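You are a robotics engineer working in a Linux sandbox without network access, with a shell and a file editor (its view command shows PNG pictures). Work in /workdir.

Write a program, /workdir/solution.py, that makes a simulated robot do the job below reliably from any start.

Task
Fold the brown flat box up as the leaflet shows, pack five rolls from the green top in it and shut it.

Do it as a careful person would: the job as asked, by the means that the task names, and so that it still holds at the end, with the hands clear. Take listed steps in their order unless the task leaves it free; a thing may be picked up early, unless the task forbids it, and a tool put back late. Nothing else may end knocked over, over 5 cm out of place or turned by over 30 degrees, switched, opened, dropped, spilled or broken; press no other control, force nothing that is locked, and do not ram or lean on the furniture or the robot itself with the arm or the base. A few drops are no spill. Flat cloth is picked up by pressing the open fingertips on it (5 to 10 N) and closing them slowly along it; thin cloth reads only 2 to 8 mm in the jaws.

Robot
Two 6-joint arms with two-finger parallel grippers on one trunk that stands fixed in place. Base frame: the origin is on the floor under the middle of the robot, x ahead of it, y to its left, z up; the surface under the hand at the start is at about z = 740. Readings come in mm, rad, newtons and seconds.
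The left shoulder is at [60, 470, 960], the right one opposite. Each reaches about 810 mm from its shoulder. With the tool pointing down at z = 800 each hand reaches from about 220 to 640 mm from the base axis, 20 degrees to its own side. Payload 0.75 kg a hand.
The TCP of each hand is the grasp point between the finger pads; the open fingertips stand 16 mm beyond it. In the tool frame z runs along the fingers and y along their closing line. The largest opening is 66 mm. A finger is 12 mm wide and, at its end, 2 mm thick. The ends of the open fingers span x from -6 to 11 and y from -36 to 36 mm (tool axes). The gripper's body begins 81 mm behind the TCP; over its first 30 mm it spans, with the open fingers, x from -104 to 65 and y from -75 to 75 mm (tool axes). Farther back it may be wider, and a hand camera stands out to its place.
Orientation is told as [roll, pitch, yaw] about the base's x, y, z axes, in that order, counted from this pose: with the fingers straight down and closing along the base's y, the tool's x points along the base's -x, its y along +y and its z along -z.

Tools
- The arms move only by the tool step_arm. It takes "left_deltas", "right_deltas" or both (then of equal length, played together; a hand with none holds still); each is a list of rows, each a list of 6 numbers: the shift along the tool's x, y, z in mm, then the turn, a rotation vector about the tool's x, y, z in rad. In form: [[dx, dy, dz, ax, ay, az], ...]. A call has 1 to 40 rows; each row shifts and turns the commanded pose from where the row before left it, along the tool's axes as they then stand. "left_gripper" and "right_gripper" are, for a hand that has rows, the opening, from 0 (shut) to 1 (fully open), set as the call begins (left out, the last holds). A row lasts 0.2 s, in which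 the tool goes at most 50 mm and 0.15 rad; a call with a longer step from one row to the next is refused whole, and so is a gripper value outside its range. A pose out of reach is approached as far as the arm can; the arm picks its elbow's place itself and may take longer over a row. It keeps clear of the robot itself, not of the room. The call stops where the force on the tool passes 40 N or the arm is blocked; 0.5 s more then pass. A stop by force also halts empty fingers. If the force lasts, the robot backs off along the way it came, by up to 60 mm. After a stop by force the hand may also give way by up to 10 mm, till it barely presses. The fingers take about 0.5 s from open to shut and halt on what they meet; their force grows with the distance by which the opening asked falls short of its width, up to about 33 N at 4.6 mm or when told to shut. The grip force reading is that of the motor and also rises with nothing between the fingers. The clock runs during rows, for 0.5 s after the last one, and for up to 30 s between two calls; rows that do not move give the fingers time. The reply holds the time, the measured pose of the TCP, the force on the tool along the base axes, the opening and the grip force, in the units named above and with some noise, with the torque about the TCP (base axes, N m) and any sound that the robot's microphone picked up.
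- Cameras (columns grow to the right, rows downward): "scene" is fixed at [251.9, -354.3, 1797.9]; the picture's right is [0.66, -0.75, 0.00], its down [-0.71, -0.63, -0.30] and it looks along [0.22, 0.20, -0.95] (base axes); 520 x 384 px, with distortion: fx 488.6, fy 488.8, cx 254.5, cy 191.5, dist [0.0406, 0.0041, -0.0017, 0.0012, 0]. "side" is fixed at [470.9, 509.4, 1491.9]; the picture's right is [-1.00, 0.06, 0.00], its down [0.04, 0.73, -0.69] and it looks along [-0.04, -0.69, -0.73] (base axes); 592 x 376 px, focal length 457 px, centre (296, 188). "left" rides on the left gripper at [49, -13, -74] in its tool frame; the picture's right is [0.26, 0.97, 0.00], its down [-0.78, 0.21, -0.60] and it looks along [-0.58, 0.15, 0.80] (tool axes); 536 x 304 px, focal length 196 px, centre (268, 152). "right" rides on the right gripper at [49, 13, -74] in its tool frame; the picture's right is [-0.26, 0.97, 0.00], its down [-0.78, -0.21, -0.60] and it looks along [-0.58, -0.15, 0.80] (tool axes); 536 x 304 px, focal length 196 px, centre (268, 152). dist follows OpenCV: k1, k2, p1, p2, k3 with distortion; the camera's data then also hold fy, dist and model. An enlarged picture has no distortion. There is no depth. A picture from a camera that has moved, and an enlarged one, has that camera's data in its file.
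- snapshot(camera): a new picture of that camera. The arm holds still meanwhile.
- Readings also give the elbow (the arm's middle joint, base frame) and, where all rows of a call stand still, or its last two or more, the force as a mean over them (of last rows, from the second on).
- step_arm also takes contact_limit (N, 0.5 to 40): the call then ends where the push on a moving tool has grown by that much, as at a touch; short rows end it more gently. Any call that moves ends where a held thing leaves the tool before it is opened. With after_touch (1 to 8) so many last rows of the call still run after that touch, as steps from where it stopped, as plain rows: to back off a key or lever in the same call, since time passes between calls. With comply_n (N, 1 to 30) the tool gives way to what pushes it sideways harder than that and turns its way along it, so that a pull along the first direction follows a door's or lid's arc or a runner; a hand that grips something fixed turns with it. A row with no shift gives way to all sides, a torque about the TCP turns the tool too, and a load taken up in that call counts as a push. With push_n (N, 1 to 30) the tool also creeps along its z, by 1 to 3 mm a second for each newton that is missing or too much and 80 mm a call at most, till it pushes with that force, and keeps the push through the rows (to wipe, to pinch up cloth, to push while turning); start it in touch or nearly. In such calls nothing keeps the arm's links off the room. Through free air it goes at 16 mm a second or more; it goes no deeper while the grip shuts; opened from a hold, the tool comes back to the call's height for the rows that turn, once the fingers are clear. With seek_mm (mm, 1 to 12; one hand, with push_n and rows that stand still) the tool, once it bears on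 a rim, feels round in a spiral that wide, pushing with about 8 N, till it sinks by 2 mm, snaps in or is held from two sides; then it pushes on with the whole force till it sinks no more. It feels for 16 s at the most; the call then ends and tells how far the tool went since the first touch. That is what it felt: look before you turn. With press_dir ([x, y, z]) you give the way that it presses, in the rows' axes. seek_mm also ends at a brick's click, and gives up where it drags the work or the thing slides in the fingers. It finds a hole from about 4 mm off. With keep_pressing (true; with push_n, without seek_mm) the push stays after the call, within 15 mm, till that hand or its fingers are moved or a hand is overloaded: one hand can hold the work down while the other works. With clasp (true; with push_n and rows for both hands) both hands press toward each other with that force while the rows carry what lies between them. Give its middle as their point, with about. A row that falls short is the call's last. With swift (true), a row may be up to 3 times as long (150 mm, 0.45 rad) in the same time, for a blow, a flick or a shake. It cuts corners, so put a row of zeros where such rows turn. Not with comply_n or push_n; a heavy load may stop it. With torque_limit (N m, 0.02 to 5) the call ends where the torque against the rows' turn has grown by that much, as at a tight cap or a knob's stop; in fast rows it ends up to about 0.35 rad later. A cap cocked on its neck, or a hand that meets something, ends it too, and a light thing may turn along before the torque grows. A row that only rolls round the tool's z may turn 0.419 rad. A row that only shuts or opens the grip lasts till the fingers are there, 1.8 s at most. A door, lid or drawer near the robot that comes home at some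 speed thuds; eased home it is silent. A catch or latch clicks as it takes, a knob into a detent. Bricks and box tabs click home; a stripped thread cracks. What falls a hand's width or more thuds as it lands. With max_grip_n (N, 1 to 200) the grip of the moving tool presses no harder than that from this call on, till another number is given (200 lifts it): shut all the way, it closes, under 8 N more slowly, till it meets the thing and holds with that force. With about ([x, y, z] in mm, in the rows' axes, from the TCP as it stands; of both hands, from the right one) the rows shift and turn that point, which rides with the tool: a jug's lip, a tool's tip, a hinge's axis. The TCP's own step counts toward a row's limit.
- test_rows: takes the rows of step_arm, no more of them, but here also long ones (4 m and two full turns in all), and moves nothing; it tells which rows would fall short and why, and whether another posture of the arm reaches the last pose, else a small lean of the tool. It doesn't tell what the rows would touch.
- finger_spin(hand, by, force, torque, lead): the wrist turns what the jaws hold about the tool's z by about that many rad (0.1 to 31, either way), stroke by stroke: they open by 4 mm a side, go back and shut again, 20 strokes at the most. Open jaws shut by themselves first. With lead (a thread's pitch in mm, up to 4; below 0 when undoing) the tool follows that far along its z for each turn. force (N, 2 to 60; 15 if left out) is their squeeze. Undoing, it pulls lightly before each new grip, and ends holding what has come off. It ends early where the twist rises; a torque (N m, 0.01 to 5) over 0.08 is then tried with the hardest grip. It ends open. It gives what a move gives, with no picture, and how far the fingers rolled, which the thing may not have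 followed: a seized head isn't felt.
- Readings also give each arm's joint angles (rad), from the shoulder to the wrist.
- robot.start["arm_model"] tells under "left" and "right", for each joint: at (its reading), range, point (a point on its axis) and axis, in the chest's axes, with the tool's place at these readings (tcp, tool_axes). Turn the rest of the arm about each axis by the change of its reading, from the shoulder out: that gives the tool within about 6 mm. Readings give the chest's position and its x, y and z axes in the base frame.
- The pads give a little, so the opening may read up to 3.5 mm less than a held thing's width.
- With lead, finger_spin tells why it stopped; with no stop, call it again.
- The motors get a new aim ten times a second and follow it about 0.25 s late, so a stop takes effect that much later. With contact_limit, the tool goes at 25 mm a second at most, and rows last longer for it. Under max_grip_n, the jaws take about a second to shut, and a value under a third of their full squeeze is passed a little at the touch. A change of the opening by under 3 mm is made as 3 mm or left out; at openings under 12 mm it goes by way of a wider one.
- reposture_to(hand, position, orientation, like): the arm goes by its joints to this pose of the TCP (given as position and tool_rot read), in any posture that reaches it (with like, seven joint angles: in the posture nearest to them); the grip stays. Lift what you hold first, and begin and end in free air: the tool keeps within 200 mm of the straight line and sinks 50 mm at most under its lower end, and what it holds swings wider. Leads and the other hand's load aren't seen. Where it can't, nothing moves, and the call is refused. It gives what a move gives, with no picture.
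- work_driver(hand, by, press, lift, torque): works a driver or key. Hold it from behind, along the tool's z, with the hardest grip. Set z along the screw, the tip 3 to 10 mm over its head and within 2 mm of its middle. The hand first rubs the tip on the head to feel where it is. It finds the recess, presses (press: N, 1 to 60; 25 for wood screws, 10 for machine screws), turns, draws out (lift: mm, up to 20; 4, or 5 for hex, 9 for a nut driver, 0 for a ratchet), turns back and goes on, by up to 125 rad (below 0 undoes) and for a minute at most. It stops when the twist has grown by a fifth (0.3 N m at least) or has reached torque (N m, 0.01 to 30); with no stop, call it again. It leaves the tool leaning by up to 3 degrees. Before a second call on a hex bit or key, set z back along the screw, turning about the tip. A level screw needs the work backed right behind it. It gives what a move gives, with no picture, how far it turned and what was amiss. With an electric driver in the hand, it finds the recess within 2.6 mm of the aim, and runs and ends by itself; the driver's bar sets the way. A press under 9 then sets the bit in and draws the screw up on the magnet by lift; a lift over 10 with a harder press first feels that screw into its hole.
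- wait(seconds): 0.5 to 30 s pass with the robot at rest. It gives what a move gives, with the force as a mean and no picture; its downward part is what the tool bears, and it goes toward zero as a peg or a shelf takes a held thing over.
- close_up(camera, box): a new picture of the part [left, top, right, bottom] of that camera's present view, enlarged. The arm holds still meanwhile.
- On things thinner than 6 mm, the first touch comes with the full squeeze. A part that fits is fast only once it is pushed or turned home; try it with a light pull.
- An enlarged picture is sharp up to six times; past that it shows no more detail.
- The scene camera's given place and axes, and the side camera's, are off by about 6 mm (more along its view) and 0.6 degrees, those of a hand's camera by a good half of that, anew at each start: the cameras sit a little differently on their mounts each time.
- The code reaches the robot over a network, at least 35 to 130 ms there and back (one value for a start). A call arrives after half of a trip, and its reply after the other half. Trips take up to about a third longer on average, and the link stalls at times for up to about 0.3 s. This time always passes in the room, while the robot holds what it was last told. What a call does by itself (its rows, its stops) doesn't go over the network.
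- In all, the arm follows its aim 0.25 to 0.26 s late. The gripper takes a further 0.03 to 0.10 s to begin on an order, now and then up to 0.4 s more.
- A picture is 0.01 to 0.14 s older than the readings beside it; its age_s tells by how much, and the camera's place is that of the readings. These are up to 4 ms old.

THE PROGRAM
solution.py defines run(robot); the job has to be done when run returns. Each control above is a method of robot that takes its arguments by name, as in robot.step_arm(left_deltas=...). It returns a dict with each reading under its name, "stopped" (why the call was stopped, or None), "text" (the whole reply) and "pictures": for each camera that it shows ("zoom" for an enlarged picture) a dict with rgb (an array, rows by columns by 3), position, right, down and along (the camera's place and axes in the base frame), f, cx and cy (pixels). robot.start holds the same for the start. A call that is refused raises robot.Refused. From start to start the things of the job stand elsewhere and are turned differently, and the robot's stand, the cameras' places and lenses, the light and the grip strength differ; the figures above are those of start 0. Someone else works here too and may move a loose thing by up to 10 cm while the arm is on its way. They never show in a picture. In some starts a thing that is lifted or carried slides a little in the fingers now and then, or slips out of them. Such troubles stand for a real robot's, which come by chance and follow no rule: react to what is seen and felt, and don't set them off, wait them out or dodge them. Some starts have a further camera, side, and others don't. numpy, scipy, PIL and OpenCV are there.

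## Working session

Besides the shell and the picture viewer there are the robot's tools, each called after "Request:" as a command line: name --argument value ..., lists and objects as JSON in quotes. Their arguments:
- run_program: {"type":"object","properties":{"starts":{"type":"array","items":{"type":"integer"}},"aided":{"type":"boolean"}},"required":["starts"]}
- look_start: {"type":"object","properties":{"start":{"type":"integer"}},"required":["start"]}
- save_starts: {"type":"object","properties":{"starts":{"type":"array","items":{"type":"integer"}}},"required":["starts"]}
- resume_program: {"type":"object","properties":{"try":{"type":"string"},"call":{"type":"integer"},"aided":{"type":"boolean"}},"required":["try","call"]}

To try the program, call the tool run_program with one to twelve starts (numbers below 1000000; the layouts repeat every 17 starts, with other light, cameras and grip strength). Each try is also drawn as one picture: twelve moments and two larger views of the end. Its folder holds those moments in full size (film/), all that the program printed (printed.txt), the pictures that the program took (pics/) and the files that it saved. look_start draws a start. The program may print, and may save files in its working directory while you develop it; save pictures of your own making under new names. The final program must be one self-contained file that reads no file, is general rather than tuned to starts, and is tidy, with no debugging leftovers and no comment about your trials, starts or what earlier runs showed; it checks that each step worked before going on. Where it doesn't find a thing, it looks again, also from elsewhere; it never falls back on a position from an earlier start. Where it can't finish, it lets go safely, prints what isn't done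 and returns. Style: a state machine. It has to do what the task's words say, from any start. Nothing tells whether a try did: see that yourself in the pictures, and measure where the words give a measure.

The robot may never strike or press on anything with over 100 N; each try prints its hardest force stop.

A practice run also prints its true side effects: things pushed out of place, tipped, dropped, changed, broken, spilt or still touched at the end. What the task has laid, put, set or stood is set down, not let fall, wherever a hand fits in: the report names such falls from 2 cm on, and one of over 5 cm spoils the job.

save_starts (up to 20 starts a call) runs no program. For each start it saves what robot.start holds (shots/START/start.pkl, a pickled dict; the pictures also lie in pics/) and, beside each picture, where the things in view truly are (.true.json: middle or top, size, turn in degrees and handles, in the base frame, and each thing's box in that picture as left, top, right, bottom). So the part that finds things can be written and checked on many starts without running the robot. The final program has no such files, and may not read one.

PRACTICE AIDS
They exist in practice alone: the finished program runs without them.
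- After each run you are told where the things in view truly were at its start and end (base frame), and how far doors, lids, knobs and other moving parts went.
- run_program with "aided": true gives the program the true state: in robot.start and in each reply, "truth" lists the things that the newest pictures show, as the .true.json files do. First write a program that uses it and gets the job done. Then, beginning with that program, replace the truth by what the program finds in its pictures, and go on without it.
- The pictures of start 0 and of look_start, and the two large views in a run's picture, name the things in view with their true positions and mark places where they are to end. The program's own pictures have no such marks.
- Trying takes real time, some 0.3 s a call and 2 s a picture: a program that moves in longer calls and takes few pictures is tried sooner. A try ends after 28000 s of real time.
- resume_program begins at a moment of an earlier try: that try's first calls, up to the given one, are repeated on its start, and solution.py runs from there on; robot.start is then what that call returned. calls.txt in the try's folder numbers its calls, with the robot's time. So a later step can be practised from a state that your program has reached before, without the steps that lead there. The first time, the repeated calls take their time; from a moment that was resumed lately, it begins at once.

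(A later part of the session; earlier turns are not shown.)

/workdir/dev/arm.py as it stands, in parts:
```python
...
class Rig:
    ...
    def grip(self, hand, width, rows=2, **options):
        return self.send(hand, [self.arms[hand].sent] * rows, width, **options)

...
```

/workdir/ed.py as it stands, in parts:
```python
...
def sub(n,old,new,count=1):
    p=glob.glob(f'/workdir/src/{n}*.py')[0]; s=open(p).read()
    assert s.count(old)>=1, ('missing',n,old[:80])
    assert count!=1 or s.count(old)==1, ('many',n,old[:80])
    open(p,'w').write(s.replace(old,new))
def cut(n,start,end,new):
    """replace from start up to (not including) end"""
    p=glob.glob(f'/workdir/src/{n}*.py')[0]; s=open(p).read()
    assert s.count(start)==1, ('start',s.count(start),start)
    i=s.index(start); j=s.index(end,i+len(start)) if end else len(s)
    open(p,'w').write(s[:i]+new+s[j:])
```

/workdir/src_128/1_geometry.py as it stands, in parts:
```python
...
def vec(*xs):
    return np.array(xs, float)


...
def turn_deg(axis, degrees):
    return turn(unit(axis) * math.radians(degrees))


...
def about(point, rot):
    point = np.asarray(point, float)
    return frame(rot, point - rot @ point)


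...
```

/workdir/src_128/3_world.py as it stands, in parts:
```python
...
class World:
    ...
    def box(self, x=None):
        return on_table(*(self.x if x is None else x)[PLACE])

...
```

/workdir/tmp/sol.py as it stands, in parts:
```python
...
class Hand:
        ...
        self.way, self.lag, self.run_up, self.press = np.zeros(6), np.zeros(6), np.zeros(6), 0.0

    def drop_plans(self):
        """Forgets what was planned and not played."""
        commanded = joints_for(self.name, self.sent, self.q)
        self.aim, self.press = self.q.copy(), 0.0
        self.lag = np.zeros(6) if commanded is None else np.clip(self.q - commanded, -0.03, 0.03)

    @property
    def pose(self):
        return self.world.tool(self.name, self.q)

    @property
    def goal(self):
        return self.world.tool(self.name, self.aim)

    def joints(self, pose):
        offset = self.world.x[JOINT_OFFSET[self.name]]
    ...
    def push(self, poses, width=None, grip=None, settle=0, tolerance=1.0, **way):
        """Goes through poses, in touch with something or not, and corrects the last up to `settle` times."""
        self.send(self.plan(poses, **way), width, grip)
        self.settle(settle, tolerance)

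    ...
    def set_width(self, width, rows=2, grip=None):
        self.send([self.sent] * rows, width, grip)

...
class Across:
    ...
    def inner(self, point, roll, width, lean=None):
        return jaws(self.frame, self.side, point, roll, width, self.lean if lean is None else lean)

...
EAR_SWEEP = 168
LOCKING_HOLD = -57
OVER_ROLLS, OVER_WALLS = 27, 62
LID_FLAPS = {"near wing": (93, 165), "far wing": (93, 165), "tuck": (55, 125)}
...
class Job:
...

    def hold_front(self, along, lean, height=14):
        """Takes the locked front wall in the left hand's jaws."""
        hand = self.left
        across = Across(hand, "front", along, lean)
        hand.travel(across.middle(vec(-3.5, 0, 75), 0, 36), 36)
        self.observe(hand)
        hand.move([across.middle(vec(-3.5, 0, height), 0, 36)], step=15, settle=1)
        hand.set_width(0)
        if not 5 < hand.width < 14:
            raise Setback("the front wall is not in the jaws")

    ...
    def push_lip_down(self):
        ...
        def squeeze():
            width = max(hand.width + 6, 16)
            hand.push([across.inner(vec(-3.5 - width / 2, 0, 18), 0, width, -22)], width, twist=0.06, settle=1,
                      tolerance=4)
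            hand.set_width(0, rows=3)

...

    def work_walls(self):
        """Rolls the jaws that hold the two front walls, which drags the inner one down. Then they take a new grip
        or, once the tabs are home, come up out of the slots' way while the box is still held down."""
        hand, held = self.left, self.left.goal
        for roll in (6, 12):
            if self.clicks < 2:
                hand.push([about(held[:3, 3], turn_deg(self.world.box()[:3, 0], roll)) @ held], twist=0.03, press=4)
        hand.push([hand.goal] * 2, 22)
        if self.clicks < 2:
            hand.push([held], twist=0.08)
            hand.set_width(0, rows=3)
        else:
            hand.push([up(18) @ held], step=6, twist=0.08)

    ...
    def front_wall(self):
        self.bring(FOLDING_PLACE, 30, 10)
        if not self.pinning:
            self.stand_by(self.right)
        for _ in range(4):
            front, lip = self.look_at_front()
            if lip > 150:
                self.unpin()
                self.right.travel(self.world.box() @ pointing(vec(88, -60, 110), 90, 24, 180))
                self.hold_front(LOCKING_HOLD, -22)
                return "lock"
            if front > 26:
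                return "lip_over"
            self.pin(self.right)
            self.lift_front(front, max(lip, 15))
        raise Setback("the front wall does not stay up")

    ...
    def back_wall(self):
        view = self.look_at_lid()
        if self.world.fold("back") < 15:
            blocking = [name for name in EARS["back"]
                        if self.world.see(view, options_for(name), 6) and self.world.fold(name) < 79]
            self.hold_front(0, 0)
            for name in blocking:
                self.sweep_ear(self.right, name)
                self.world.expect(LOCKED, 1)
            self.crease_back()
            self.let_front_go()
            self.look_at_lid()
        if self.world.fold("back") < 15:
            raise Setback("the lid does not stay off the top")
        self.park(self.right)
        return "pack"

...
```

```bash
cd /workdir && python3 - <<'E'
from ed import *
cut(6,'    def work_walls(self):','    @property\n    def clicks','''    def work_walls(self):
        """Rolls the jaws that hold the two front walls, which drags the inner one down, and takes a new grip."""
        hand, held = self.left, self.left.goal
        for roll in (6, 12):
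            hand.push([about(held[:3, 3], turn_deg(self.world.box()[:3, 0], roll)) @ held], twist=0.03, press=4)
            if self.clicks >= 2:
                return
        hand.push([hand.goal] * 2, 20)
        hand.push([held], twist=0.08)
        hand.set_width(0, rows=3)

''')
sub(6,"hand.push([across.inner(vec(-3.5 - width / 2, 0, 18), 0, width, -22)], width, twist=0.06, settle=1,\n                      tolerance=4)",
 "hand.push([across.inner(vec(-3.5 - width / 2, 0, ABOVE_SLOTS), 0, width, -22)], width, twist=0.06,\n                      settle=1, tolerance=4)")
sub(6,"LOCKING_HOLD = -57\n","LOCKING_HOLD, ABOVE_SLOTS = -57, 22\n")
sub(6,"def hold_front(self, along, lean, height=14):","def hold_front(self, along, lean, height):")
sub(6,"self.hold_front(LOCKING_HOLD, -22)","self.hold_front(LOCKING_HOLD, -22, ABOVE_SLOTS)")
sub(6,"self.hold_front(0, 0)","self.hold_front(0, 0, 14)")
E
./build.py dev truth=0 setbacks=6; cat src/1_geometry.py src/3_world.py
```

```text
"""Folds a flat mailer box, packs five rolls into it and shuts it.

The box's frame has its origin under the middle of the base panel. Its x runs to the "far" side wall and its y to the
front wall. Folds are in degrees from flat, lengths in mm.
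"""
import collections
import contextlib
import copy
import math
import re

import cv2
import numpy as np
from scipy.spatial.transform import Rotation


class Setback(Exception):
    """A step did not go as it should."""


# ---------------------------------------------------------------------------------------------------------- frames

DOWN = np.diag([-1.0, 1.0, -1.0])
EX, EY, EZ = np.eye(3)
TABLE_Z = 740.0


def vec(*xs):
    return np.array(xs, float)


def unit(v):
    return np.asarray(v, float) / np.linalg.norm(v)


def sin(degrees):
    return math.sin(math.radians(degrees))


def cos(degrees):
    return math.cos(math.radians(degrees))


def xz(degrees):
    return vec(cos(degrees), 0, sin(degrees))


def bearing(v):
    return math.degrees(math.atan2(v[1], v[0]))


def nearest(points, to, within=math.inf):
    """The point nearest to another, or that one itself if none lies within a distance of it."""
    near = [point for point in points if np.linalg.norm(point - to) < within]
    return min(near, key=lambda point: np.linalg.norm(point - to), default=to)


def turn(rotvec):
    return cv2.Rodrigues(np.asarray(rotvec, float))[0]


def turn_deg(axis, degrees):
    return turn(unit(axis) * math.radians(degrees))


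def rotvec_of(rot):
    return Rotation.from_matrix(rot).as_rotvec()


def frame(rot=None, pos=None):
    t = np.eye(4)
    if rot is not None:
        t[:3, :3] = rot
    if pos is not None:
        t[:3, 3] = pos
    return t


def inverse(t):
    return frame(t[:3, :3].T, -t[:3, :3].T @ t[:3, 3])


def apply(t, points):
    return np.asarray(points, float) @ t[:3, :3].T + t[:3, 3]


def about(point, rot):
    point = np.asarray(point, float)
    return frame(rot, point - rot @ point)


def shift(*xyz):
    return frame(pos=vec(*xyz))


def nudge(x):
    return frame(turn(x[3:6]), x[:3])


def on_table(x, y, yaw=0.0):
    return frame(turn(EZ * yaw), vec(x, y, TABLE_Z))


def between(a, b, t):
    return frame(a[:3, :3] @ turn(t * rotvec_of(a[:3, :3].T @ b[:3, :3])), a[:3, 3] + t * (b[:3, 3] - a[:3, 3]))


def apart(a, b):
    """Distance and angle between two poses."""
    d = inverse(a) @ b
    return np.linalg.norm(d[:3, 3]), math.degrees(np.linalg.norm(rotvec_of(d[:3, :3])))


def spaced(poses, step, twist):
    """The path through the poses, without the first, in steps of at most so many mm and rad."""
    out = []
    for a, b in zip(poses, poses[1:]):
        mm, degrees = apart(a, b)
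        n = max(1, math.ceil(max(mm / step, math.radians(degrees) / twist) - 1e-6))
        out += [between(a, b, (i + 1) / n) for i in range(n)]
    return out


# ------------------------------------------------------------------------------------------------------------- box

CARD, HALF = 2.7, 1.35
WALL, RIM, LID = 52.9, 7.0, 153.8
FLAP_LENGTH = {"near side": 53.2, "far side": 53.2, "near wing": 44.7, "far wing": 44.7, "tuck": 45.1, "rim": 57.5}
ROLL_RADIUS, ROLL_HEIGHT, ROLLS = 27.0, 20.0, 5


def mirrored(half):
    return half + [(-x, y) for x, y in reversed(half)]


def make_panels():
    """For each panel of the flat blank: its parent, a point of its crease, the crease's axis and its outline."""
    panels = {
        "base": (None, (0, 0), (1, 0), mirrored([(106.5, -81.6), (106.5, 81.6)])),
        "front": ("base", (0, 81.6), (1, 0), mirrored([(108.0, 81.6), (108.0, 134.5)])),
        "rim": ("front", (0, 134.5), (1, 0), mirrored([(103.8, 134.5), (103.8, 141.5)])),
        "inner": ("rim", (0, 141.5), (1, 0), mirrored([(103.6, 141.5), (100.9, 192.0)])),
        "back": ("base", (0, -81.6), (-1, 0), mirrored([(106.6, -134.4), (106.6, -81.6)])),
        "lid": ("back", (0, -134.4), (-1, 0), mirrored([(102.6, -288.4), (102.6, -134.4)])),
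        "tuck": ("lid", (0, -288.2), (-1, 0), mirrored([(85.8, -333.3), (97.6, -288.2)])),
    }
    wall = [(106.5, -79.0), (159.7, -79.0), (159.7, 79.0), (106.5, 79.0)]
    ear = [(109.7, 78.2), (157.7, 78.2), (157.7, 118.2), (147.7, 137.9), (109.7, 137.9)]
    wing = [(102.2, -280.9), (146.9, -264.1), (146.9, -190.6), (138.1, -173.0), (129.2, -159.5), (120.2, -149.6),
            (111.3, -143.5), (102.2, -141.3)]
    for s, side in ((1, "far"), (-1, "near")):
        panels[side + " side"] = ("base", (s * 106.5, 0), (0, -s), [(s * x, y) for x, y in wall][::s])
        for e, end in ((1, "front"), (-1, "back")):
            outline = [(s * x, e * y) for x, y in ear][::s * e]
            panels[f"{side} {end} ear"] = (side + " side", (0, e * 78.2), (e, 0), outline)
        panels[side + " wing"] = ("lid", (s * 102.2, 0), (0, -s), [(s * x, y) for x, y in wing][::s])
    return panels


PANELS = make_panels()
HINGES = [name for name in PANELS if name != "base"]
CORNERS = {name: np.array([(x, y, z) for z in (-CARD / 2, CARD / 2) for x, y in panel[3]])
           for name, panel in PANELS.items()}


def panel_frames(folds):
    frames = {"base": shift(0, 0, CARD / 2)}
    for name in HINGES:
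        parent, point, axis, _ = PANELS[name]
        frames[name] = frames[parent] @ about(vec(*point, 0), turn(vec(*axis, 0) * math.radians(folds.get(name, 0))))
    return frames


def carried_by(hinges):
    """The panels that move with these hinges."""
    moving = set(hinges)
    for name in HINGES:
        if PANELS[name][0] in moving:
            moving.add(name)
    return moving


def crease_frame(name, along=0.0):
    """A frame on a crease of the flat blank: x points out over the flap, z up."""
    _, point, axis, _ = PANELS[name]
    a = vec(*axis, 0)
    return frame(np.column_stack([np.cross(EZ, a), -a, EZ]), vec(*point, CARD / 2) + np.abs(a) * along)


# ------------------------------------------------------------------------------------------------------------- arm

UPPER, FORE, HAND, CROOK, SHOULDER_STOP = 305.9, 300.0, 199.7, 0.1974, 1.2217
SHOULDER = {"left": vec(60, 470, 960), "right": vec(60, -470, 960)}
OPEN = 66.0
TIP = vec(2.6, 0, 16.0)


def arm_frames(hand, q):
    """Frames of the six links; the last is the TCP."""
    s = 1.0 if hand == "right" else -1.0
    t1 = frame(turn(EZ * s * q[0]), SHOULDER[hand])
    t2 = t1 @ frame(turn(EY * q[1]))
    t3 = t2 @ shift(UPPER * math.sin(CROOK), 0, UPPER * math.cos(CROOK)) @ frame(turn(EY * q[2]))
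    t4 = t3 @ shift(0, 0, FORE) @ frame(turn(EZ * s * q[3]))
    t5 = t4 @ frame(turn(EY * q[4]))
    t6 = t5 @ frame(turn(EZ * s * q[5])) @ shift(0, 0, HAND)
    return t1, t2, t3, t4, t5, t6


def wrist_from_shoulder(hand, tool):
    return tool[:3, 3] - HAND * tool[:3, 2] - SHOULDER[hand]


def joints_for(hand, tool, near=None):
    """Joint angles for a pose of the TCP, or None where it is out of reach."""
    s = 1.0 if hand == "right" else -1.0
    w = wrist_from_shoulder(hand, tool)
    d = np.linalg.norm(w)
    if not 60 < d < UPPER + FORE - 0.5:
        return None
    azimuth = math.atan2(w[1], w[0])
    lean = math.atan2(math.hypot(w[0], w[1]), w[2]) - math.acos((UPPER ** 2 + d * d - FORE ** 2) / (2 * UPPER * d))
    bend = math.pi - math.acos((UPPER ** 2 + FORE ** 2 - d * d) / (2 * UPPER * FORE))
    r = (turn(EZ * azimuth) @ turn(EY * (lean + bend))).T @ tool[:3, :3]
    pitch = math.acos(np.clip(r[2, 2], -1, 1))
    options = []
    for k in (1, -1):
        roll = math.atan2(k * r[1, 2], k * r[0, 2])
        spin = math.atan2(k * r[2, 1], -k * r[2, 0])
        options.append(vec(s * azimuth, lean - CROOK, bend + CROOK, s * roll, k * pitch, s * spin))
    if near is None:
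        return options[0]
    return min(options, key=lambda q: np.abs(q - near)[3:].sum())


def jacobian(hand, q):
    """Shift and turn of the TCP for each radian of each joint."""
    s = 1.0 if hand == "right" else -1.0
    links = arm_frames(hand, q)
    columns = []
    for link, axis in zip(links, (s * EZ, EY, EY, s * EZ, EY, s * EZ)):
        a = link[:3, :3] @ axis
        columns.append(np.concatenate([np.cross(a, links[-1][:3, 3] - link[:3, 3]), a]))
    return np.array(columns).T


def pointing(tip, toward=0.0, tilt=0.0, spin=0.0):
    """The tool with the middle of its fingertips at a point, tilted toward a bearing and spun round its own axis."""
    rot = turn_deg(EZ, toward) @ turn_deg(-EY, tilt) @ turn_deg(EZ, spin) @ DOWN
    return frame(rot, np.asarray(tip, float) - rot @ TIP)


def spare_reach(hand, tool):
    """How much farther the arm could stretch at a pose."""
    w = wrist_from_shoulder(hand, tool)
    d = np.linalg.norm(w)
    short = min(max(math.acos(w[2] / d) - CROOK - SHOULDER_STOP, 0), 1)
    return UPPER * math.cos(short) + math.sqrt(FORE ** 2 - (UPPER * math.sin(short)) ** 2) - d


def is_handy(hand, tool, spare):
    """Whether the arm reaches a pose with so much to spare and with its wrist bent."""
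    return spare_reach(hand, tool) > spare and joints_for(hand, tool)[4] > 0.15


def within_reach(hand, tool, spare=14.0):
    """The pose, tilted about its fingertips as far as the arm needs to get there."""
    tip = apply(tool, TIP)
    axis = np.cross(tip - SHOULDER[hand], EZ)
    for tilt in range(46):
        tilted = about(tip, turn_deg(axis, tilt)) @ tool
        if spare_reach(hand, tilted) > spare:
            return tilted
    return None
# ----------------------------------------------------------------------------------------------------------- world

PLACE = slice(0, 3)
FOLDS = slice(3, 17)
FIXED_CAMERA = {"scene": slice(17, 23), "side": slice(23, 29)}
JOINT_OFFSET = {"left": slice(29, 35), "right": slice(35, 41)}
PLAY = {"left": slice(41, 47), "right": slice(47, 53)}
MOUNT_TURN = {"left": slice(53, 56), "right": slice(56, 59)}
PLAY_SIGMA = vec(0.6, 0.6, 0.6, 0.002, 0.002, 0.002)


def fold_index(name):
    return FOLDS.start + HINGES.index(name)


class World:
    """Kalman estimate of the box's place and folds, of the arms' joint offsets and of the cameras' mounts."""

    def __init__(self):
        self.x, sigma = np.zeros(59), np.zeros(59)
        sigma[PLACE], sigma[FOLDS] = (30, 30, 0.1), 0.05
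        for part in FIXED_CAMERA.values():
            sigma[part] = (6, 6, 10, 0.01, 0.01, 0.01)
        for hand in SHOULDER:
            sigma[JOINT_OFFSET[hand]] = (0.015, 0.015, 0.02, 0.04, 0.04, 0.04)
            sigma[PLAY[hand]], sigma[MOUNT_TURN[hand]] = PLAY_SIGMA, 0.005
        self.cov = np.diag(sigma ** 2)

    def box(self, x=None):
        return on_table(*(self.x if x is None else x)[PLACE])

    def folds(self, x=None):
        return dict(zip(HINGES, (self.x if x is None else x)[FOLDS]))

    def fold(self, name):
        return self.x[fold_index(name)]

    def reset(self, index, value, sigma):
        self.x[index] = value
        self.cov[index, :] = self.cov[:, index] = 0
        self.cov[index, index] = sigma ** 2

    def expect(self, folds, sigma):
        for name, angle in folds.items():
            self.reset(fold_index(name), angle, sigma)

    def loosen(self, mm, degrees):
        self.cov[PLACE, PLACE] += np.diag(vec(mm, mm, math.radians(degrees)) ** 2)

    def moved_to(self, box):
        self.x[PLACE] = *box[:2, 3], math.radians(bearing(box[:, 0]))
        self.loosen(8, 3)

    def tool(self, hand, q, x=None):
        return arm_frames(hand, q + (self.x if x is None else x)[JOINT_OFFSET[hand]])[-1]

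    def camera(self, view, x=None):
        x = self.x if x is None else x
        if view.name in FIXED_CAMERA:
            return view.given @ nudge(x[FIXED_CAMERA[view.name]])
        return (self.tool(view.name, view.joints, x) @ nudge(x[PLAY[view.name]])
                @ about(TIP, turn(x[MOUNT_TURN[view.name]])) @ view.mount)

    def box_in(self, view, x=None):
        return inverse(self.camera(view, x)) @ self.box(x)

    def fit(self, view, x, reaches, panels):
        """The estimate and its covariance after fitting these panels' outline from x on; None without enough of it."""
        parts = [PLACE, FOLDS] + [table[view.name] for table in (FIXED_CAMERA, JOINT_OFFSET, PLAY, MOUNT_TURN)
                                  if view.name in table]
        steps, prior = np.diag(np.sqrt(np.diag(self.cov)) * 1e-3), np.linalg.inv(self.cov)
        for reach in reaches:
            placed, frames = self.box_in(view, x), panel_frames(self.folds(x))
            outline = Outline(view, placed, frames, reach, panels)
            if outline.count < 12:
                return None
            misfit, jac = outline.misfit(placed, frames), np.zeros((outline.count, len(x)))
            for part in parts:
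                for i in np.flatnonzero(steps.diagonal()[part] > (1e-4 if part is FOLDS else 0)) + part.start:
                    y = x + steps[i]
                    moved = (placed, panel_frames(self.folds(y))) if part is FOLDS else (self.box_in(view, y), frames)
                    jac[:, i] = (outline.misfit(*moved) - misfit) / steps[i, i]
            x, info = robust_step(misfit, jac, x, self.x, prior, max(reach / 4, 0.4), 0.5)
        cov = np.linalg.inv(info)
        return x, (cov + cov.T) / 2

    def see(self, view, options=(), reach=12, earlier=()):
        """Takes in a picture of the box and tells whether the model fits it.

        It chooses among the options for unsure folds, with the help of earlier pictures of the box as it stands.
        """
        sights = [(other, other.box) for other in earlier]
        if view.name in PLAY:
            for i, sigma in enumerate(PLAY_SIGMA):
                self.reset(PLAY[view.name].start + i, 0.0, sigma)
        steady = [name for name in PANELS if not options or name not in carried_by(options[0])]
        x = (self.fit(view, self.x, [r for r in (40, 24, 12, 6) if r <= reach], steady) or [self.x])[0]
        trials = []
        for option in likely_folds([(view, self.box_in(view, x))] + sights, self.folds(x), options) if options else [{}]:
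            trial, guess = copy.deepcopy(self), x.copy()
            trial.expect(option, 6.0)
            guess[FOLDS] = np.where([name in option for name in HINGES], trial.x[FOLDS], x[FOLDS])
            fitted = trial.fit(view, guess, (8, 4, 2, 1.5), PANELS)
            if fitted:
                seen = view, self.box_in(view, fitted[0]), panel_frames(self.folds(fitted[0]))
                shown, lacking = edge_support(*seen)
                if outline_clash(*seen) < 0.25 and lacking < 0.4 * shown:
                    surprise = np.minimum(((fitted[0] - self.x)[FOLDS] / 15) ** 2, 10).sum()
                    support = sum(likeness(*sight, seen[2]) for sight in [seen[:2]] + sights)
                    trials.append((support - surprise, fitted))
        if not trials:
            return False
        _, fitted = max(trials, key=lambda trial: trial[0])
        self.x, self.cov = fitted
        for name in options[0] if options else ():
            if self.cov[fold_index(name), fold_index(name)] > 9:
                self.expect({name: self.fold(name)}, 3.0)
        view.pose, view.box = self.camera(view), self.box_in(view)
        return True
```

Request:
run_program --starts '[244,245,246,247,248,249,250,251,252,253,254,232]' --aided true

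```text
start 244: the program ran to its end; ended at 622 s after 375 calls; force stops 3, the hardest at 40 N; side effects: band box is still touched; picture: runs/136_start244/film.png
truly, at the start (base frame, mm): brown flat box middle [450.0, -174.0, 741.0], turned 171.0 degrees; roll middle [397.0, 75.0, 750.0], turned -90.0 degrees; brown flat box inside top [449.0, -176.0, 743.0], turned 171.0 degrees; roll middle [610.0, 74.0, 750.0], turned 110.0 degrees; roll middle [544.0, 189.0, 750.0], turned 81.0 degrees; roll middle [440.0, 222.0, 750.0], turned -47.0 degrees; roll middle [495.0, 76.0, 750.0], turned 17.0 degrees; brown flat box right side middle [318.0, -153.0, 741.0], turned to 0.0 degrees (shut 90.0, open 0.0); brown flat box right front ear middle [335.0, -47.0, 741.0], turned to -0.0 degrees (shut 90.0, open 0.0); brown flat box front wall middle [467.0, -68.0, 741.0], turned to -0.0 degrees (shut 90.0, open 0.0); brown flat box right back ear middle [301.0, -259.0, 741.0], turned to 0.0 degrees (shut 90.0, open 0.0); brown flat box inner wall middle [476.0, -9.0, 741.0], turned to -0.0 degrees (shut 90.0, open 0.0); brown flat box wall top middle [472.0, -38.0, 741.0], turned to -0.0 degrees (shut 90.0, open 0.0); brown flat box back wall middle [432.0, -281.0, 741.0], turned to -0.0 degrees (shut 90.0, open 0.0); brown flat box left side middle [581.0, -196.0, 741.0], turned to 0.0 degrees (shut 90.0, open 0.0); brown flat box right lid wing middle [294.0, -367.0, 741.0], turned to 0.0 degrees (shut 90.0, open 0.0)
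truly, at the end (base frame, mm): brown flat box middle [386.0, -72.0, 742.0], turned 180.0 degrees; roll middle [331.0, 203.0, 750.0], turned 15.0 degrees; brown flat box inside top [386.0, -74.0, 743.0], turned 180.0 degrees; roll middle [369.0, 250.0, 750.0], turned 135.0 degrees; roll middle [463.0, 171.0, 750.0], turned -84.0 degrees; roll middle [440.0, 222.0, 750.0], turned -47.0 degrees; roll middle [544.0, 189.0, 750.0], turned 81.0 degrees; brown flat box front wall middle [387.0, 36.0, 742.0], turned to 0.3 degrees (shut 90.0, open 0.0); brown flat box wall top middle [387.0, 66.0, 743.0], turned to 20.4 degrees (shut 90.0, open 0.0); brown flat box right back ear middle [272.0, -179.0, 767.0], turned to -0.2 degrees (shut 90.0, open 0.0); brown flat box inner wall middle [387.0, 93.0, 753.0], turned to -0.3 degrees (shut 90.0, open 0.0); brown flat box left front ear middle [500.0, 35.0, 767.0], turned to 0.3 degrees (shut 90.0, open 0.0); brown flat box right lid wing middle [263.0, -286.0, 742.0], turned to 0.1 degrees (shut 90.0, open 0.0); brown flat box right front ear middle [272.0, 36.0, 767.0], turned to -0.2 degrees (shut 90.0, open 0.0); brown flat box left side middle [500.0, -73.0, 767.0], turned to 74.7 degrees (shut 90.0, open 0.0); brown flat box right side middle [272.0, -72.0, 767.0], turned to 73.3 degrees (shut 90.0, open 0.0)
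truly, parts that move: brown flat box right side turns from 90 (shut) to 0 (open) degrees: 0 at the start, 0 to 138.1 on the way, 73.3 at the end; brown flat box right front ear turns from 90 (shut) to 0 (open) degrees: -0 at the start, -7.2 to -0 on the way, -0.2 at the end; brown flat box front wall turns from 90 (shut) to 0 (open) degrees: -0 at the start, -0.8 to 1.9 on the way, 0.3 at the end; brown flat box right back ear turns from 90 (shut) to 0 (open) degrees: 0 at the start, -7.1 to 0.1 on the way, -0.2 at the end; brown flat box inner wall turns from 90 (shut) to 0 (open) degrees: -0 at the start, -1.2 to 14.9 on the way, -0.3 at the end; brown flat box wall top turns from 90 (shut) to 0 (open) degrees: -0 at the start, -0.1 to 48.7 on the way, 20.4 at the end; brown flat box back wall turns from 90 (shut) to 0 (open) degrees: -0 at the start, -0 to 2.1 on the way, 0 at the end; brown flat box left side turns from 90 (shut) to 0 (open) degrees: 0 at the start, 0 to 140.6 on the way, 74.7 at the end

start 245: the program ran to its end; ended at 1494 s after 913 calls; force stops 0; side effects: none; picture: runs/136_start245/film.png
truly, at the start (base frame, mm): brown flat box middle [447.0, -117.0, 741.0], turned 138.0 degrees; roll middle [539.0, 266.0, 750.0], turned 88.0 degrees; brown flat box inside top [446.0, -119.0, 743.0], turned 138.0 degrees; roll middle [321.0, 251.0, 750.0], turned -20.0 degrees; roll middle [431.0, 160.0, 750.0], turned -4.0 degrees; roll middle [559.0, 164.0, 750.0], turned 111.0 degrees; roll middle [328.0, 173.0, 750.0], turned -90.0 degrees; brown flat box right back ear middle [276.0, -108.0, 741.0], turned to 0.0 degrees (shut 90.0, open 0.0); brown flat box right side middle [349.0, -28.0, 741.0], turned to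 0.0 degrees (shut 90.0, open 0.0); brown flat box back wall middle [374.0, -198.0, 741.0], turned to -0.0 degrees (shut 90.0, open 0.0); brown flat box right lid wing middle [212.0, -194.0, 741.0], turned to 0.0 degrees (shut 90.0, open 0.0); brown flat box lid middle [305.0, -274.0, 741.0], turned to -0.0 degrees (shut 90.0, open 0.0); brown flat box right front ear middle [421.0, 52.0, 741.0], turned to -0.0 degrees (shut 90.0, open 0.0); brown flat box front wall middle [520.0, -37.0, 741.0], turned to -0.0 degrees (shut 90.0, open 0.0); brown flat box wall top middle [540.0, -15.0, 741.0], turned to -0.0 degrees (shut 90.0, open 0.0); brown flat box left back ear middle [474.0, -286.0, 741.0], turned to 0.0 degrees (shut 90.0, open 0.0)
truly, at the end (base frame, mm): brown flat box middle [400.0, 28.0, 741.0], turned -180.0 degrees; roll middle [354.0, -17.0, 753.0], turned 164.0 degrees; brown flat box inside top [400.0, 26.0, 743.0], turned -180.0 degrees; roll middle [352.0, 66.0, 753.0], turned -55.0 degrees; roll middle [447.0, -19.0, 753.0], turned -60.0 degrees; roll middle [450.0, 64.0, 753.0], turned -71.0 degrees; roll middle [398.0, 23.0, 753.0], turned 108.0 degrees; hinge pin middle [389.0, 722.0, 759.0], turned -90.0 degrees; hinge pin middle [427.0, 722.0, 759.0], turned -90.0 degrees; brown flat box wall top middle [400.0, 106.0, 795.0], turned to 80.9 degrees (shut 90.0, open 0.0); brown flat box right front ear middle [323.0, 106.0, 768.0], turned to 89.6 degrees (shut 90.0, open 0.0); hinge pin middle [465.0, 722.0, 759.0], turned -90.0 degrees; brown flat box front wall middle [400.0, 110.0, 768.0], turned to 89.5 degrees (shut 90.0, open 0.0); brown flat box inner wall middle [400.0, 102.0, 770.0], turned to 98.2 degrees (shut 90.0, open 0.0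); pin rest middle [445.0, 725.0, 750.0], turned -90.0 degrees; brown flat box lid flap middle [400.0, 98.0, 767.0], turned to 85.7 degrees (shut 90.0, open 0.0)
truly, parts that move: brown flat box right back ear turns from 90 (shut) to 0 (open) degrees: 0 at the start, -1.4 to 170.7 on the way, 89.5 at the end; brown flat box right side turns from 90 (shut) to 0 (open) degrees: 0 at the start, 0 to 132.8 on the way, 89.6 at the end; brown flat box back wall turns from 90 (shut) to 0 (open) degrees: -0 at the start, -0.3 to 90.5 on the way, 87.4 at the end; brown flat box right lid wing turns from 90 (shut) to 0 (open) degrees: 0 at the start, 0 to 166.7 on the way, 91.9 at the end; brown flat box lid turns from 90 (shut) to 0 (open) degrees: -0 at the start, -0.9 to 94.1 on the way, 94.1 at the end; brown flat box right front ear turns from 90 (shut) to 0 (open) degrees: -0 at the start, -1.4 to 166.6 on the way, 89.6 at the end; brown flat box front wall turns from 90 (shut) to 0 (open) degrees: -0 at the start, -1.2 to 90.5 on the way, 89.5 at the end; brown flat box wall top turns from 90 (shut) to 0 (open) degrees: -0 at the start, -0.1 to 98.6 on the way, 80.9 at the end

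start 246: the program ran to its end; ended at 1419 s after 885 calls; force stops 0; side effects: none; picture: runs/136_start246/film.png
truly, at the start (base frame, mm): brown flat box middle [388.0, -252.0, 741.0], turned -178.0 degrees; roll middle [541.0, 21.0, 750.0], turned 78.0 degrees; brown flat box inside top [388.0, -254.0, 743.0], turned -178.0 degrees; roll middle [358.0, 151.0, 750.0], turned -65.0 degrees; roll middle [452.0, 35.0, 750.0], turned -12.0 degrees; roll middle [493.0, 163.0, 750.0], turned 92.0 degrees; roll middle [309.0, 36.0, 750.0], turned -82.0 degrees; brown flat box front wall middle [384.0, -144.0, 741.0], turned to -0.0 degrees (shut 90.0, open 0.0); brown flat box right front ear middle [251.0, -149.0, 741.0], turned to -0.0 degrees (shut 90.0, open 0.0); brown flat box wall top middle [383.0, -114.0, 741.0], turned to -0.0 degrees (shut 90.0, open 0.0); brown flat box inner wall middle [382.0, -85.0, 741.0], turned to -0.0 degrees (shut 90.0, open 0.0); brown flat box right side middle [255.0, -257.0, 741.0], turned to 0.0 degrees (shut 90.0, open 0.0); brown flat box left front ear middle [517.0, -140.0, 741.0], turned to -0.0 degrees (shut 90.0, open 0.0); brown flat box back wall middle [392.0, -360.0, 741.0], turned to -0.0 degrees (shut 90.0, open 0.0); brown flat box left side middle [521.0, -247.0, 741.0], turned to 0.0 degrees (shut 90.0, open 0.0); brown flat box right back ear middle [259.0, -364.0, 741.0], turned to 0.0 degrees (shut 90.0, open 0.0)
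truly, at the end (base frame, mm): brown flat box middle [396.0, 64.0, 741.0], turned -179.0 degrees; roll middle [395.0, 59.0, 753.0], turned 128.0 degrees; brown flat box inside top [396.0, 62.0, 743.0], turned -179.0 degrees; roll middle [442.0, 103.0, 753.0], turned -108.0 degrees; roll middle [347.0, 17.0, 753.0], turned -110.0 degrees; roll middle [443.0, 23.0, 753.0], turned 14.0 degrees; roll middle [344.0, 99.0, 753.0], turned 34.0 degrees; brown flat box wall top middle [395.0, 143.0, 795.0], turned to 80.5 degrees (shut 90.0, open 0.0); brown flat box right front ear middle [317.0, 141.0, 768.0], turned to 89.6 degrees (shut 90.0, open 0.0); brown flat box front wall middle [395.0, 146.0, 768.0], turned to 89.5 degrees (shut 90.0, open 0.0); brown flat box inner wall middle [395.0, 139.0, 770.0], turned to 98.6 degrees (shut 90.0, open 0.0); brown flat box lid flap middle [395.0, 135.0, 767.0], turned to 86.8 degrees (shut 90.0, open 0.0); brown flat box left front ear middle [472.0, 144.0, 768.0], turned to 89.6 degrees (shut 90.0, open 0.0); brown flat box right side middle [290.0, 62.0, 768.0], turned to 89.5 degrees (shut 90.0, open 0.0); brown flat box right lid wing middle [295.0, 58.0, 771.0], turned to 91.9 degrees (shut 90.0, open 0.0); brown flat box lid middle [397.0, 58.0, 792.0], turned to 93.2 degrees (shut 90.0, open 0.0)
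truly, parts that move: brown flat box front wall turns from 90 (shut) to 0 (open) degrees: -0 at the start, -0.6 to 91.4 on the way, 89.5 at the end; brown flat box right front ear turns from 90 (shut) to 0 (open) degrees: -0 at the start, -18.6 to 170.1 on the way, 89.6 at the end; brown flat box wall top turns from 90 (shut) to 0 (open) degrees: -0 at the start, -0.1 to 98.5 on the way, 80.5 at the end; brown flat box inner wall turns from 90 (shut) to 0 (open) degrees: -0 at the start, -1.5 to 110.9 on the way, 98.6 at the end; brown flat box right side turns from 90 (shut) to 0 (open) degrees: 0 at the start, 0 to 143 on the way, 89.5 at the end; brown flat box left front ear turns from 90 (shut) to 0 (open) degrees: -0 at the start, -11.5 to 169.6 on the way, 89.6 at the end; brown flat box back wall turns from 90 (shut) to 0 (open) degrees: -0 at the start, -0.5 to 90.5 on the way, 88.7 at the end; brown flat box left side turns from 90 (shut) to 0 (open) degrees: 0 at the start, 0 to 139.8 on the way, 88.8 at the end

start 247: the program ran to its end; ended at 1473 s after 952 calls; force stops 0; side effects: none; picture: runs/136_start247/film.png
truly, at the start (base frame, mm): brown flat box middle [457.0, -232.0, 741.0], turned 165.0 degrees; roll middle [394.0, 25.0, 750.0], turned 20.0 degrees; brown flat box inside top [457.0, -233.0, 743.0], turned 165.0 degrees; roll middle [327.0, 132.0, 750.0], turned 78.0 degrees; roll middle [534.0, 42.0, 750.0], turned 75.0 degrees; roll middle [297.0, -58.0, 750.0], turned -117.0 degrees; roll middle [289.0, 32.0, 750.0], turned -45.0 degrees; brown flat box right side middle [329.0, -197.0, 741.0], turned to 0.0 degrees (shut 90.0, open 0.0); brown flat box right front ear middle [357.0, -93.0, 741.0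], turned to -0.0 degrees (shut 90.0, open 0.0); brown flat box front wall middle [486.0, -127.0, 741.0], turned to -0.0 degrees (shut 90.0, open 0.0); brown flat box wall top middle [493.0, -98.0, 741.0], turned to -0.0 degrees (shut 90.0, open 0.0); brown flat box inner wall middle [501.0, -70.0, 741.0], turned to -0.0 degrees (shut 90.0, open 0.0); brown flat box right back ear middle [300.0, -300.0, 741.0], turned to 0.0 degrees (shut 90.0, open 0.0); brown flat box back wall middle [428.0, -336.0, 741.0], turned to -0.0 degrees (shut 90.0, open 0.0); brown flat box left side middle [585.0, -267.0, 741.0], turned to 0.0 degrees (shut 90.0, open 0.0); brown flat box left front ear middle [614.0, -163.0, 741.0], turned to -0.0 degrees (shut 90.0, open 0.0)
truly, at the end (base frame, mm): brown flat box middle [394.0, 66.0, 741.0], turned -179.0 degrees; roll middle [392.0, 62.0, 753.0], turned 121.0 degrees; brown flat box inside top [394.0, 64.0, 743.0], turned -179.0 degrees; roll middle [443.0, 20.0, 753.0], turned 28.0 degrees; roll middle [441.0, 103.0, 753.0], turned -73.0 degrees; roll middle [346.0, 18.0, 753.0], turned -9.0 degrees; roll middle [346.0, 101.0, 753.0], turned -138.0 degrees; hinge pin middle [339.0, 572.0, 759.0], turned -90.0 degrees; hinge pin middle [377.0, 572.0, 759.0], turned -90.0 degrees; hinge pin middle [415.0, 572.0, 759.0], turned -90.0 degrees; pin rest middle [395.0, 575.0, 750.0], turned -90.0 degrees; hinge pin middle [453.0, 572.0, 759.0], turned -90.0 degrees; brown flat box wall top middle [392.0, 145.0, 795.0], turned to 80.6 degrees (shut 90.0, open 0.0); brown flat box right front ear middle [315.0, 143.0, 768.0], turned to 89.6 degrees (shut 90.0, open 0.0); brown flat box front wall middle [392.0, 148.0, 768.0], turned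 to 89.5 degrees (shut 90.0, open 0.0); brown flat box inner wall middle [392.0, 141.0, 770.0], turned to 98.5 degrees (shut 90.0, open 0.0)
truly, parts that move: brown flat box right side turns from 90 (shut) to 0 (open) degrees: 0 at the start, 0 to 141.1 on the way, 89.6 at the end; brown flat box right front ear turns from 90 (shut) to 0 (open) degrees: -0 at the start, -13.4 to 169 on the way, 89.6 at the end; brown flat box front wall turns from 90 (shut) to 0 (open) degrees: -0 at the start, -0.2 to 90.5 on the way, 89.5 at the end; brown flat box wall top turns from 90 (shut) to 0 (open) degrees: -0 at the start, -0.1 to 98.1 on the way, 80.6 at the end; brown flat box inner wall turns from 90 (shut) to 0 (open) degrees: -0 at the start, -1.4 to 110 on the way, 98.5 at the end; brown flat box right back ear turns from 90 (shut) to 0 (open) degrees: 0 at the start, -13.4 to 169.8 on the way, 89.7 at the end; brown flat box back wall turns from 90 (shut) to 0 (open) degrees: -0 at the start, -0.3 to 90.5 on the way, 87.5 at the end; brown flat box left side turns from 90 (shut) to 0 (open) degrees: 0 at the start, 0 to 139.2 on the way, 88.8 at the end

start 248: the program ran to its end; ended at 1342 s after 844 calls; force stops 0; side effects: none; picture: runs/136_start248/film.png
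truly, at the start (base frame, mm): brown flat box middle [447.0, -235.0, 741.0], turned -156.0 degrees; roll middle [456.0, 54.0, 750.0], turned -2.0 degrees; brown flat box inside top [448.0, -237.0, 743.0], turned -156.0 degrees; roll middle [445.0, 167.0, 750.0], turned 25.0 degrees; roll middle [316.0, 29.0, 750.0], turned -114.0 degrees; roll middle [349.0, 172.0, 750.0], turned -4.0 degrees; roll middle [530.0, 149.0, 750.0], turned 77.0 degrees; brown flat box right front ear middle [282.0, -190.0, 741.0], turned to -0.0 degrees (shut 90.0, open 0.0); brown flat box front wall middle [404.0, -136.0, 741.0], turned to -0.0 degrees (shut 90.0, open 0.0); brown flat box wall top middle [392.0, -109.0, 741.0], turned to -0.0 degrees (shut 90.0, open 0.0); brown flat box right side middle [325.0, -289.0, 741.0], turned to 0.0 degrees (shut 90.0, open 0.0); brown flat box inner wall middle [380.0, -82.0, 741.0], turned to -0.0 degrees (shut 90.0, open 0.0); brown flat box right back ear middle [368.0, -387.0, 741.0], turned to 0.0 degrees (shut 90.0, open 0.0); brown flat box left front ear middle [526.0, -83.0, 741.0], turned to -0.0 degrees (shut 90.0, open 0.0); brown flat box back wall middle [490.0, -334.0, 741.0], turned to -0.0 degrees (shut 90.0, open 0.0); brown flat box left side middle [569.0, -182.0, 741.0], turned to 0.0 degrees (shut 90.0, open 0.0)
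truly, at the end (base frame, mm): brown flat box middle [404.0, 28.0, 741.0], turned -179.0 degrees; roll middle [404.0, 25.0, 753.0], turned 103.0 degrees; brown flat box inside top [404.0, 26.0, 743.0], turned -179.0 degrees; roll middle [452.0, 66.0, 753.0], turned -6.0 degrees; roll middle [354.0, 64.0, 753.0], turned -113.0 degrees; roll middle [452.0, -14.0, 753.0], turned 47.0 degrees; roll middle [351.0, -16.0, 753.0], turned -90.0 degrees; brown flat box wall top middle [402.0, 107.0, 795.0], turned to 83.2 degrees (shut 90.0, open 0.0); brown flat box right front ear middle [324.0, 105.0, 768.0], turned to 89.6 degrees (shut 90.0, open 0.0); brown flat box front wall middle [402.0, 110.0, 768.0], turned to 89.5 degrees (shut 90.0, open 0.0); brown flat box inner wall middle [402.0, 103.0, 769.0], turned to 95.9 degrees (shut 90.0, open 0.0); brown flat box lid flap middle [402.0, 98.0, 769.0], turned to 86.3 degrees (shut 90.0, open 0.0); brown flat box left front ear middle [479.0, 108.0, 768.0], turned to 89.6 degrees (shut 90.0, open 0.0)
truly, parts that move: brown flat box right front ear turns from 90 (shut) to 0 (open) degrees: -0 at the start, -12.4 to 170.8 on the way, 89.6 at the end; brown flat box front wall turns from 90 (shut) to 0 (open) degrees: -0 at the start, -1 to 91.6 on the way, 89.5 at the end; brown flat box wall top turns from 90 (shut) to 0 (open) degrees: -0 at the start, -0.1 to 98.2 on the way, 83.2 at the end; brown flat box right side turns from 90 (shut) to 0 (open) degrees: 0 at the start, 0 to 140.6 on the way, 89.5 at the end; brown flat box inner wall turns from 90 (shut) to 0 (open) degrees: -0 at the start, -1.2 to 109 on the way, 95.9 at the end; brown flat box right back ear turns from 90 (shut) to 0 (open) degrees: 0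 at the start, -12.4 to 168.8 on the way, 89.5 at the end; brown flat box left front ear turns from 90 (shut) to 0 (open) degrees: -0 at the start, -12.4 to 170.8 on the way, 89.6 at the end; brown flat box back wall turns from 90 (shut) to 0 (open) degrees: -0 at the start, -0.2 to 90.5 on the way, 87.4 at the end

start 249: the program ran to its end; ended at 1389 s after 882 calls; force stops 0; side effects: none; picture: runs/136_start249/film.png
truly, at the start (base frame, mm): brown flat box middle [411.0, -333.0, 741.0], turned -154.0 degrees; roll middle [450.0, 52.0, 750.0], turned 51.0 degrees; brown flat box inside top [411.0, -335.0, 743.0], turned -154.0 degrees; roll middle [335.0, 18.0, 750.0], turned -39.0 degrees; roll middle [332.0, -74.0, 750.0], turned -115.0 degrees; roll middle [564.0, -101.0, 750.0], turned 132.0 degrees; roll middle [453.0, -73.0, 750.0], turned 11.0 degrees; hinge pin middle [389.0, 472.0, 759.0], turned -90.0 degrees; hinge pin middle [427.0, 472.0, 759.0], turned -90.0 degrees; hinge pin middle [465.0, 472.0, 759.0], turned -90.0 degrees; pin rest middle [445.0, 475.0, 750.0], turned -90.0 degrees; hinge pin middle [503.0, 472.0, 759.0], turned -90.0 degrees; brown flat box front wall middle [364.0, -235.0, 741.0], turned to -0.0 degrees (shut 90.0, open 0.0); brown flat box right side middle [291.0, -390.0, 741.0], turned to 0.0 degrees (shut 90.0, open 0.0); brown flat box wall top middle [351.0, -208.0, 741.0], turned to -0.0 degrees (shut 90.0, open 0.0); brown flat box back wall middle [457.0, -431.0, 741.0], turned to -0.0 degrees (shut 90.0, open 0.0)
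truly, at the end (base frame, mm): brown flat box middle [401.0, 39.0, 741.0], turned -179.0 degrees; roll middle [451.0, 75.0, 753.0], turned 7.0 degrees; brown flat box inside top [401.0, 37.0, 743.0], turned -179.0 degrees; roll middle [355.0, -5.0, 753.0], turned -73.0 degrees; roll middle [355.0, 73.0, 753.0], turned -140.0 degrees; roll middle [453.0, -10.0, 753.0], turned -22.0 degrees; roll middle [405.0, 34.0, 753.0], turned -156.0 degrees; hinge pin middle [389.0, 472.0, 759.0], turned -90.0 degrees; pin rest middle [445.0, 475.0, 750.0], turned -90.0 degrees; brown flat box wall top middle [400.0, 117.0, 795.0], turned to 82.1 degrees (shut 90.0, open 0.0); brown flat box right front ear middle [323.0, 116.0, 768.0], turned to 89.6 degrees (shut 90.0, open 0.0); brown flat box front wall middle [400.0, 121.0, 768.0], turned to 89.5 degrees (shut 90.0, open 0.0); brown flat box inner wall middle [400.0, 114.0, 769.0], turned to 97.1 degrees (shut 90.0, open 0.0); brown flat box lid flap middle [400.0, 109.0, 768.0], turned to 86.3 degrees (shut 90.0, open 0.0); brown flat box left front ear middle [478.0, 118.0, 768.0], turned to 89.6 degrees (shut 90.0, open 0.0); brown flat box right side middle [294.0, 38.0, 768.0], turned to 89.5 degrees (shut 90.0, open 0.0)
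truly, parts that move: brown flat box front wall turns from 90 (shut) to 0 (open) degrees: -0 at the start, -0.4 to 90.6 on the way, 89.5 at the end; brown flat box right side turns from 90 (shut) to 0 (open) degrees: 0 at the start, 0 to 142.5 on the way, 89.5 at the end; brown flat box wall top turns from 90 (shut) to 0 (open) degrees: -0 at the start, -0.1 to 98.4 on the way, 82.1 at the end; brown flat box back wall turns from 90 (shut) to 0 (open) degrees: -0 at the start, -0.5 to 90.5 on the way, 87.6 at the end; brown flat box right front ear turns from 90 (shut) to 0 (open) degrees: -0 at the start, -13.3 to 168.1 on the way, 89.6 at the end; brown flat box inner wall turns from 90 (shut) to 0 (open) degrees: -0 at the start, -1.4 to 110.5 on the way, 97.1 at the end; brown flat box right lid wing turns from 90 (shut) to 0 (open) degrees: 0 at the start, 0 to 166.9 on the way, 92.5 at the end; brown flat box right back ear turns from 90 (shut) to 0 (open) degrees: 0 at the start, -13.4 to 168.1 on the way, 89.4 at the end

start 250: the program ran to its end; ended at 1540 s after 995 calls; force stops 5, the hardest at 44 N; side effects: none; picture: runs/136_start250/film.png
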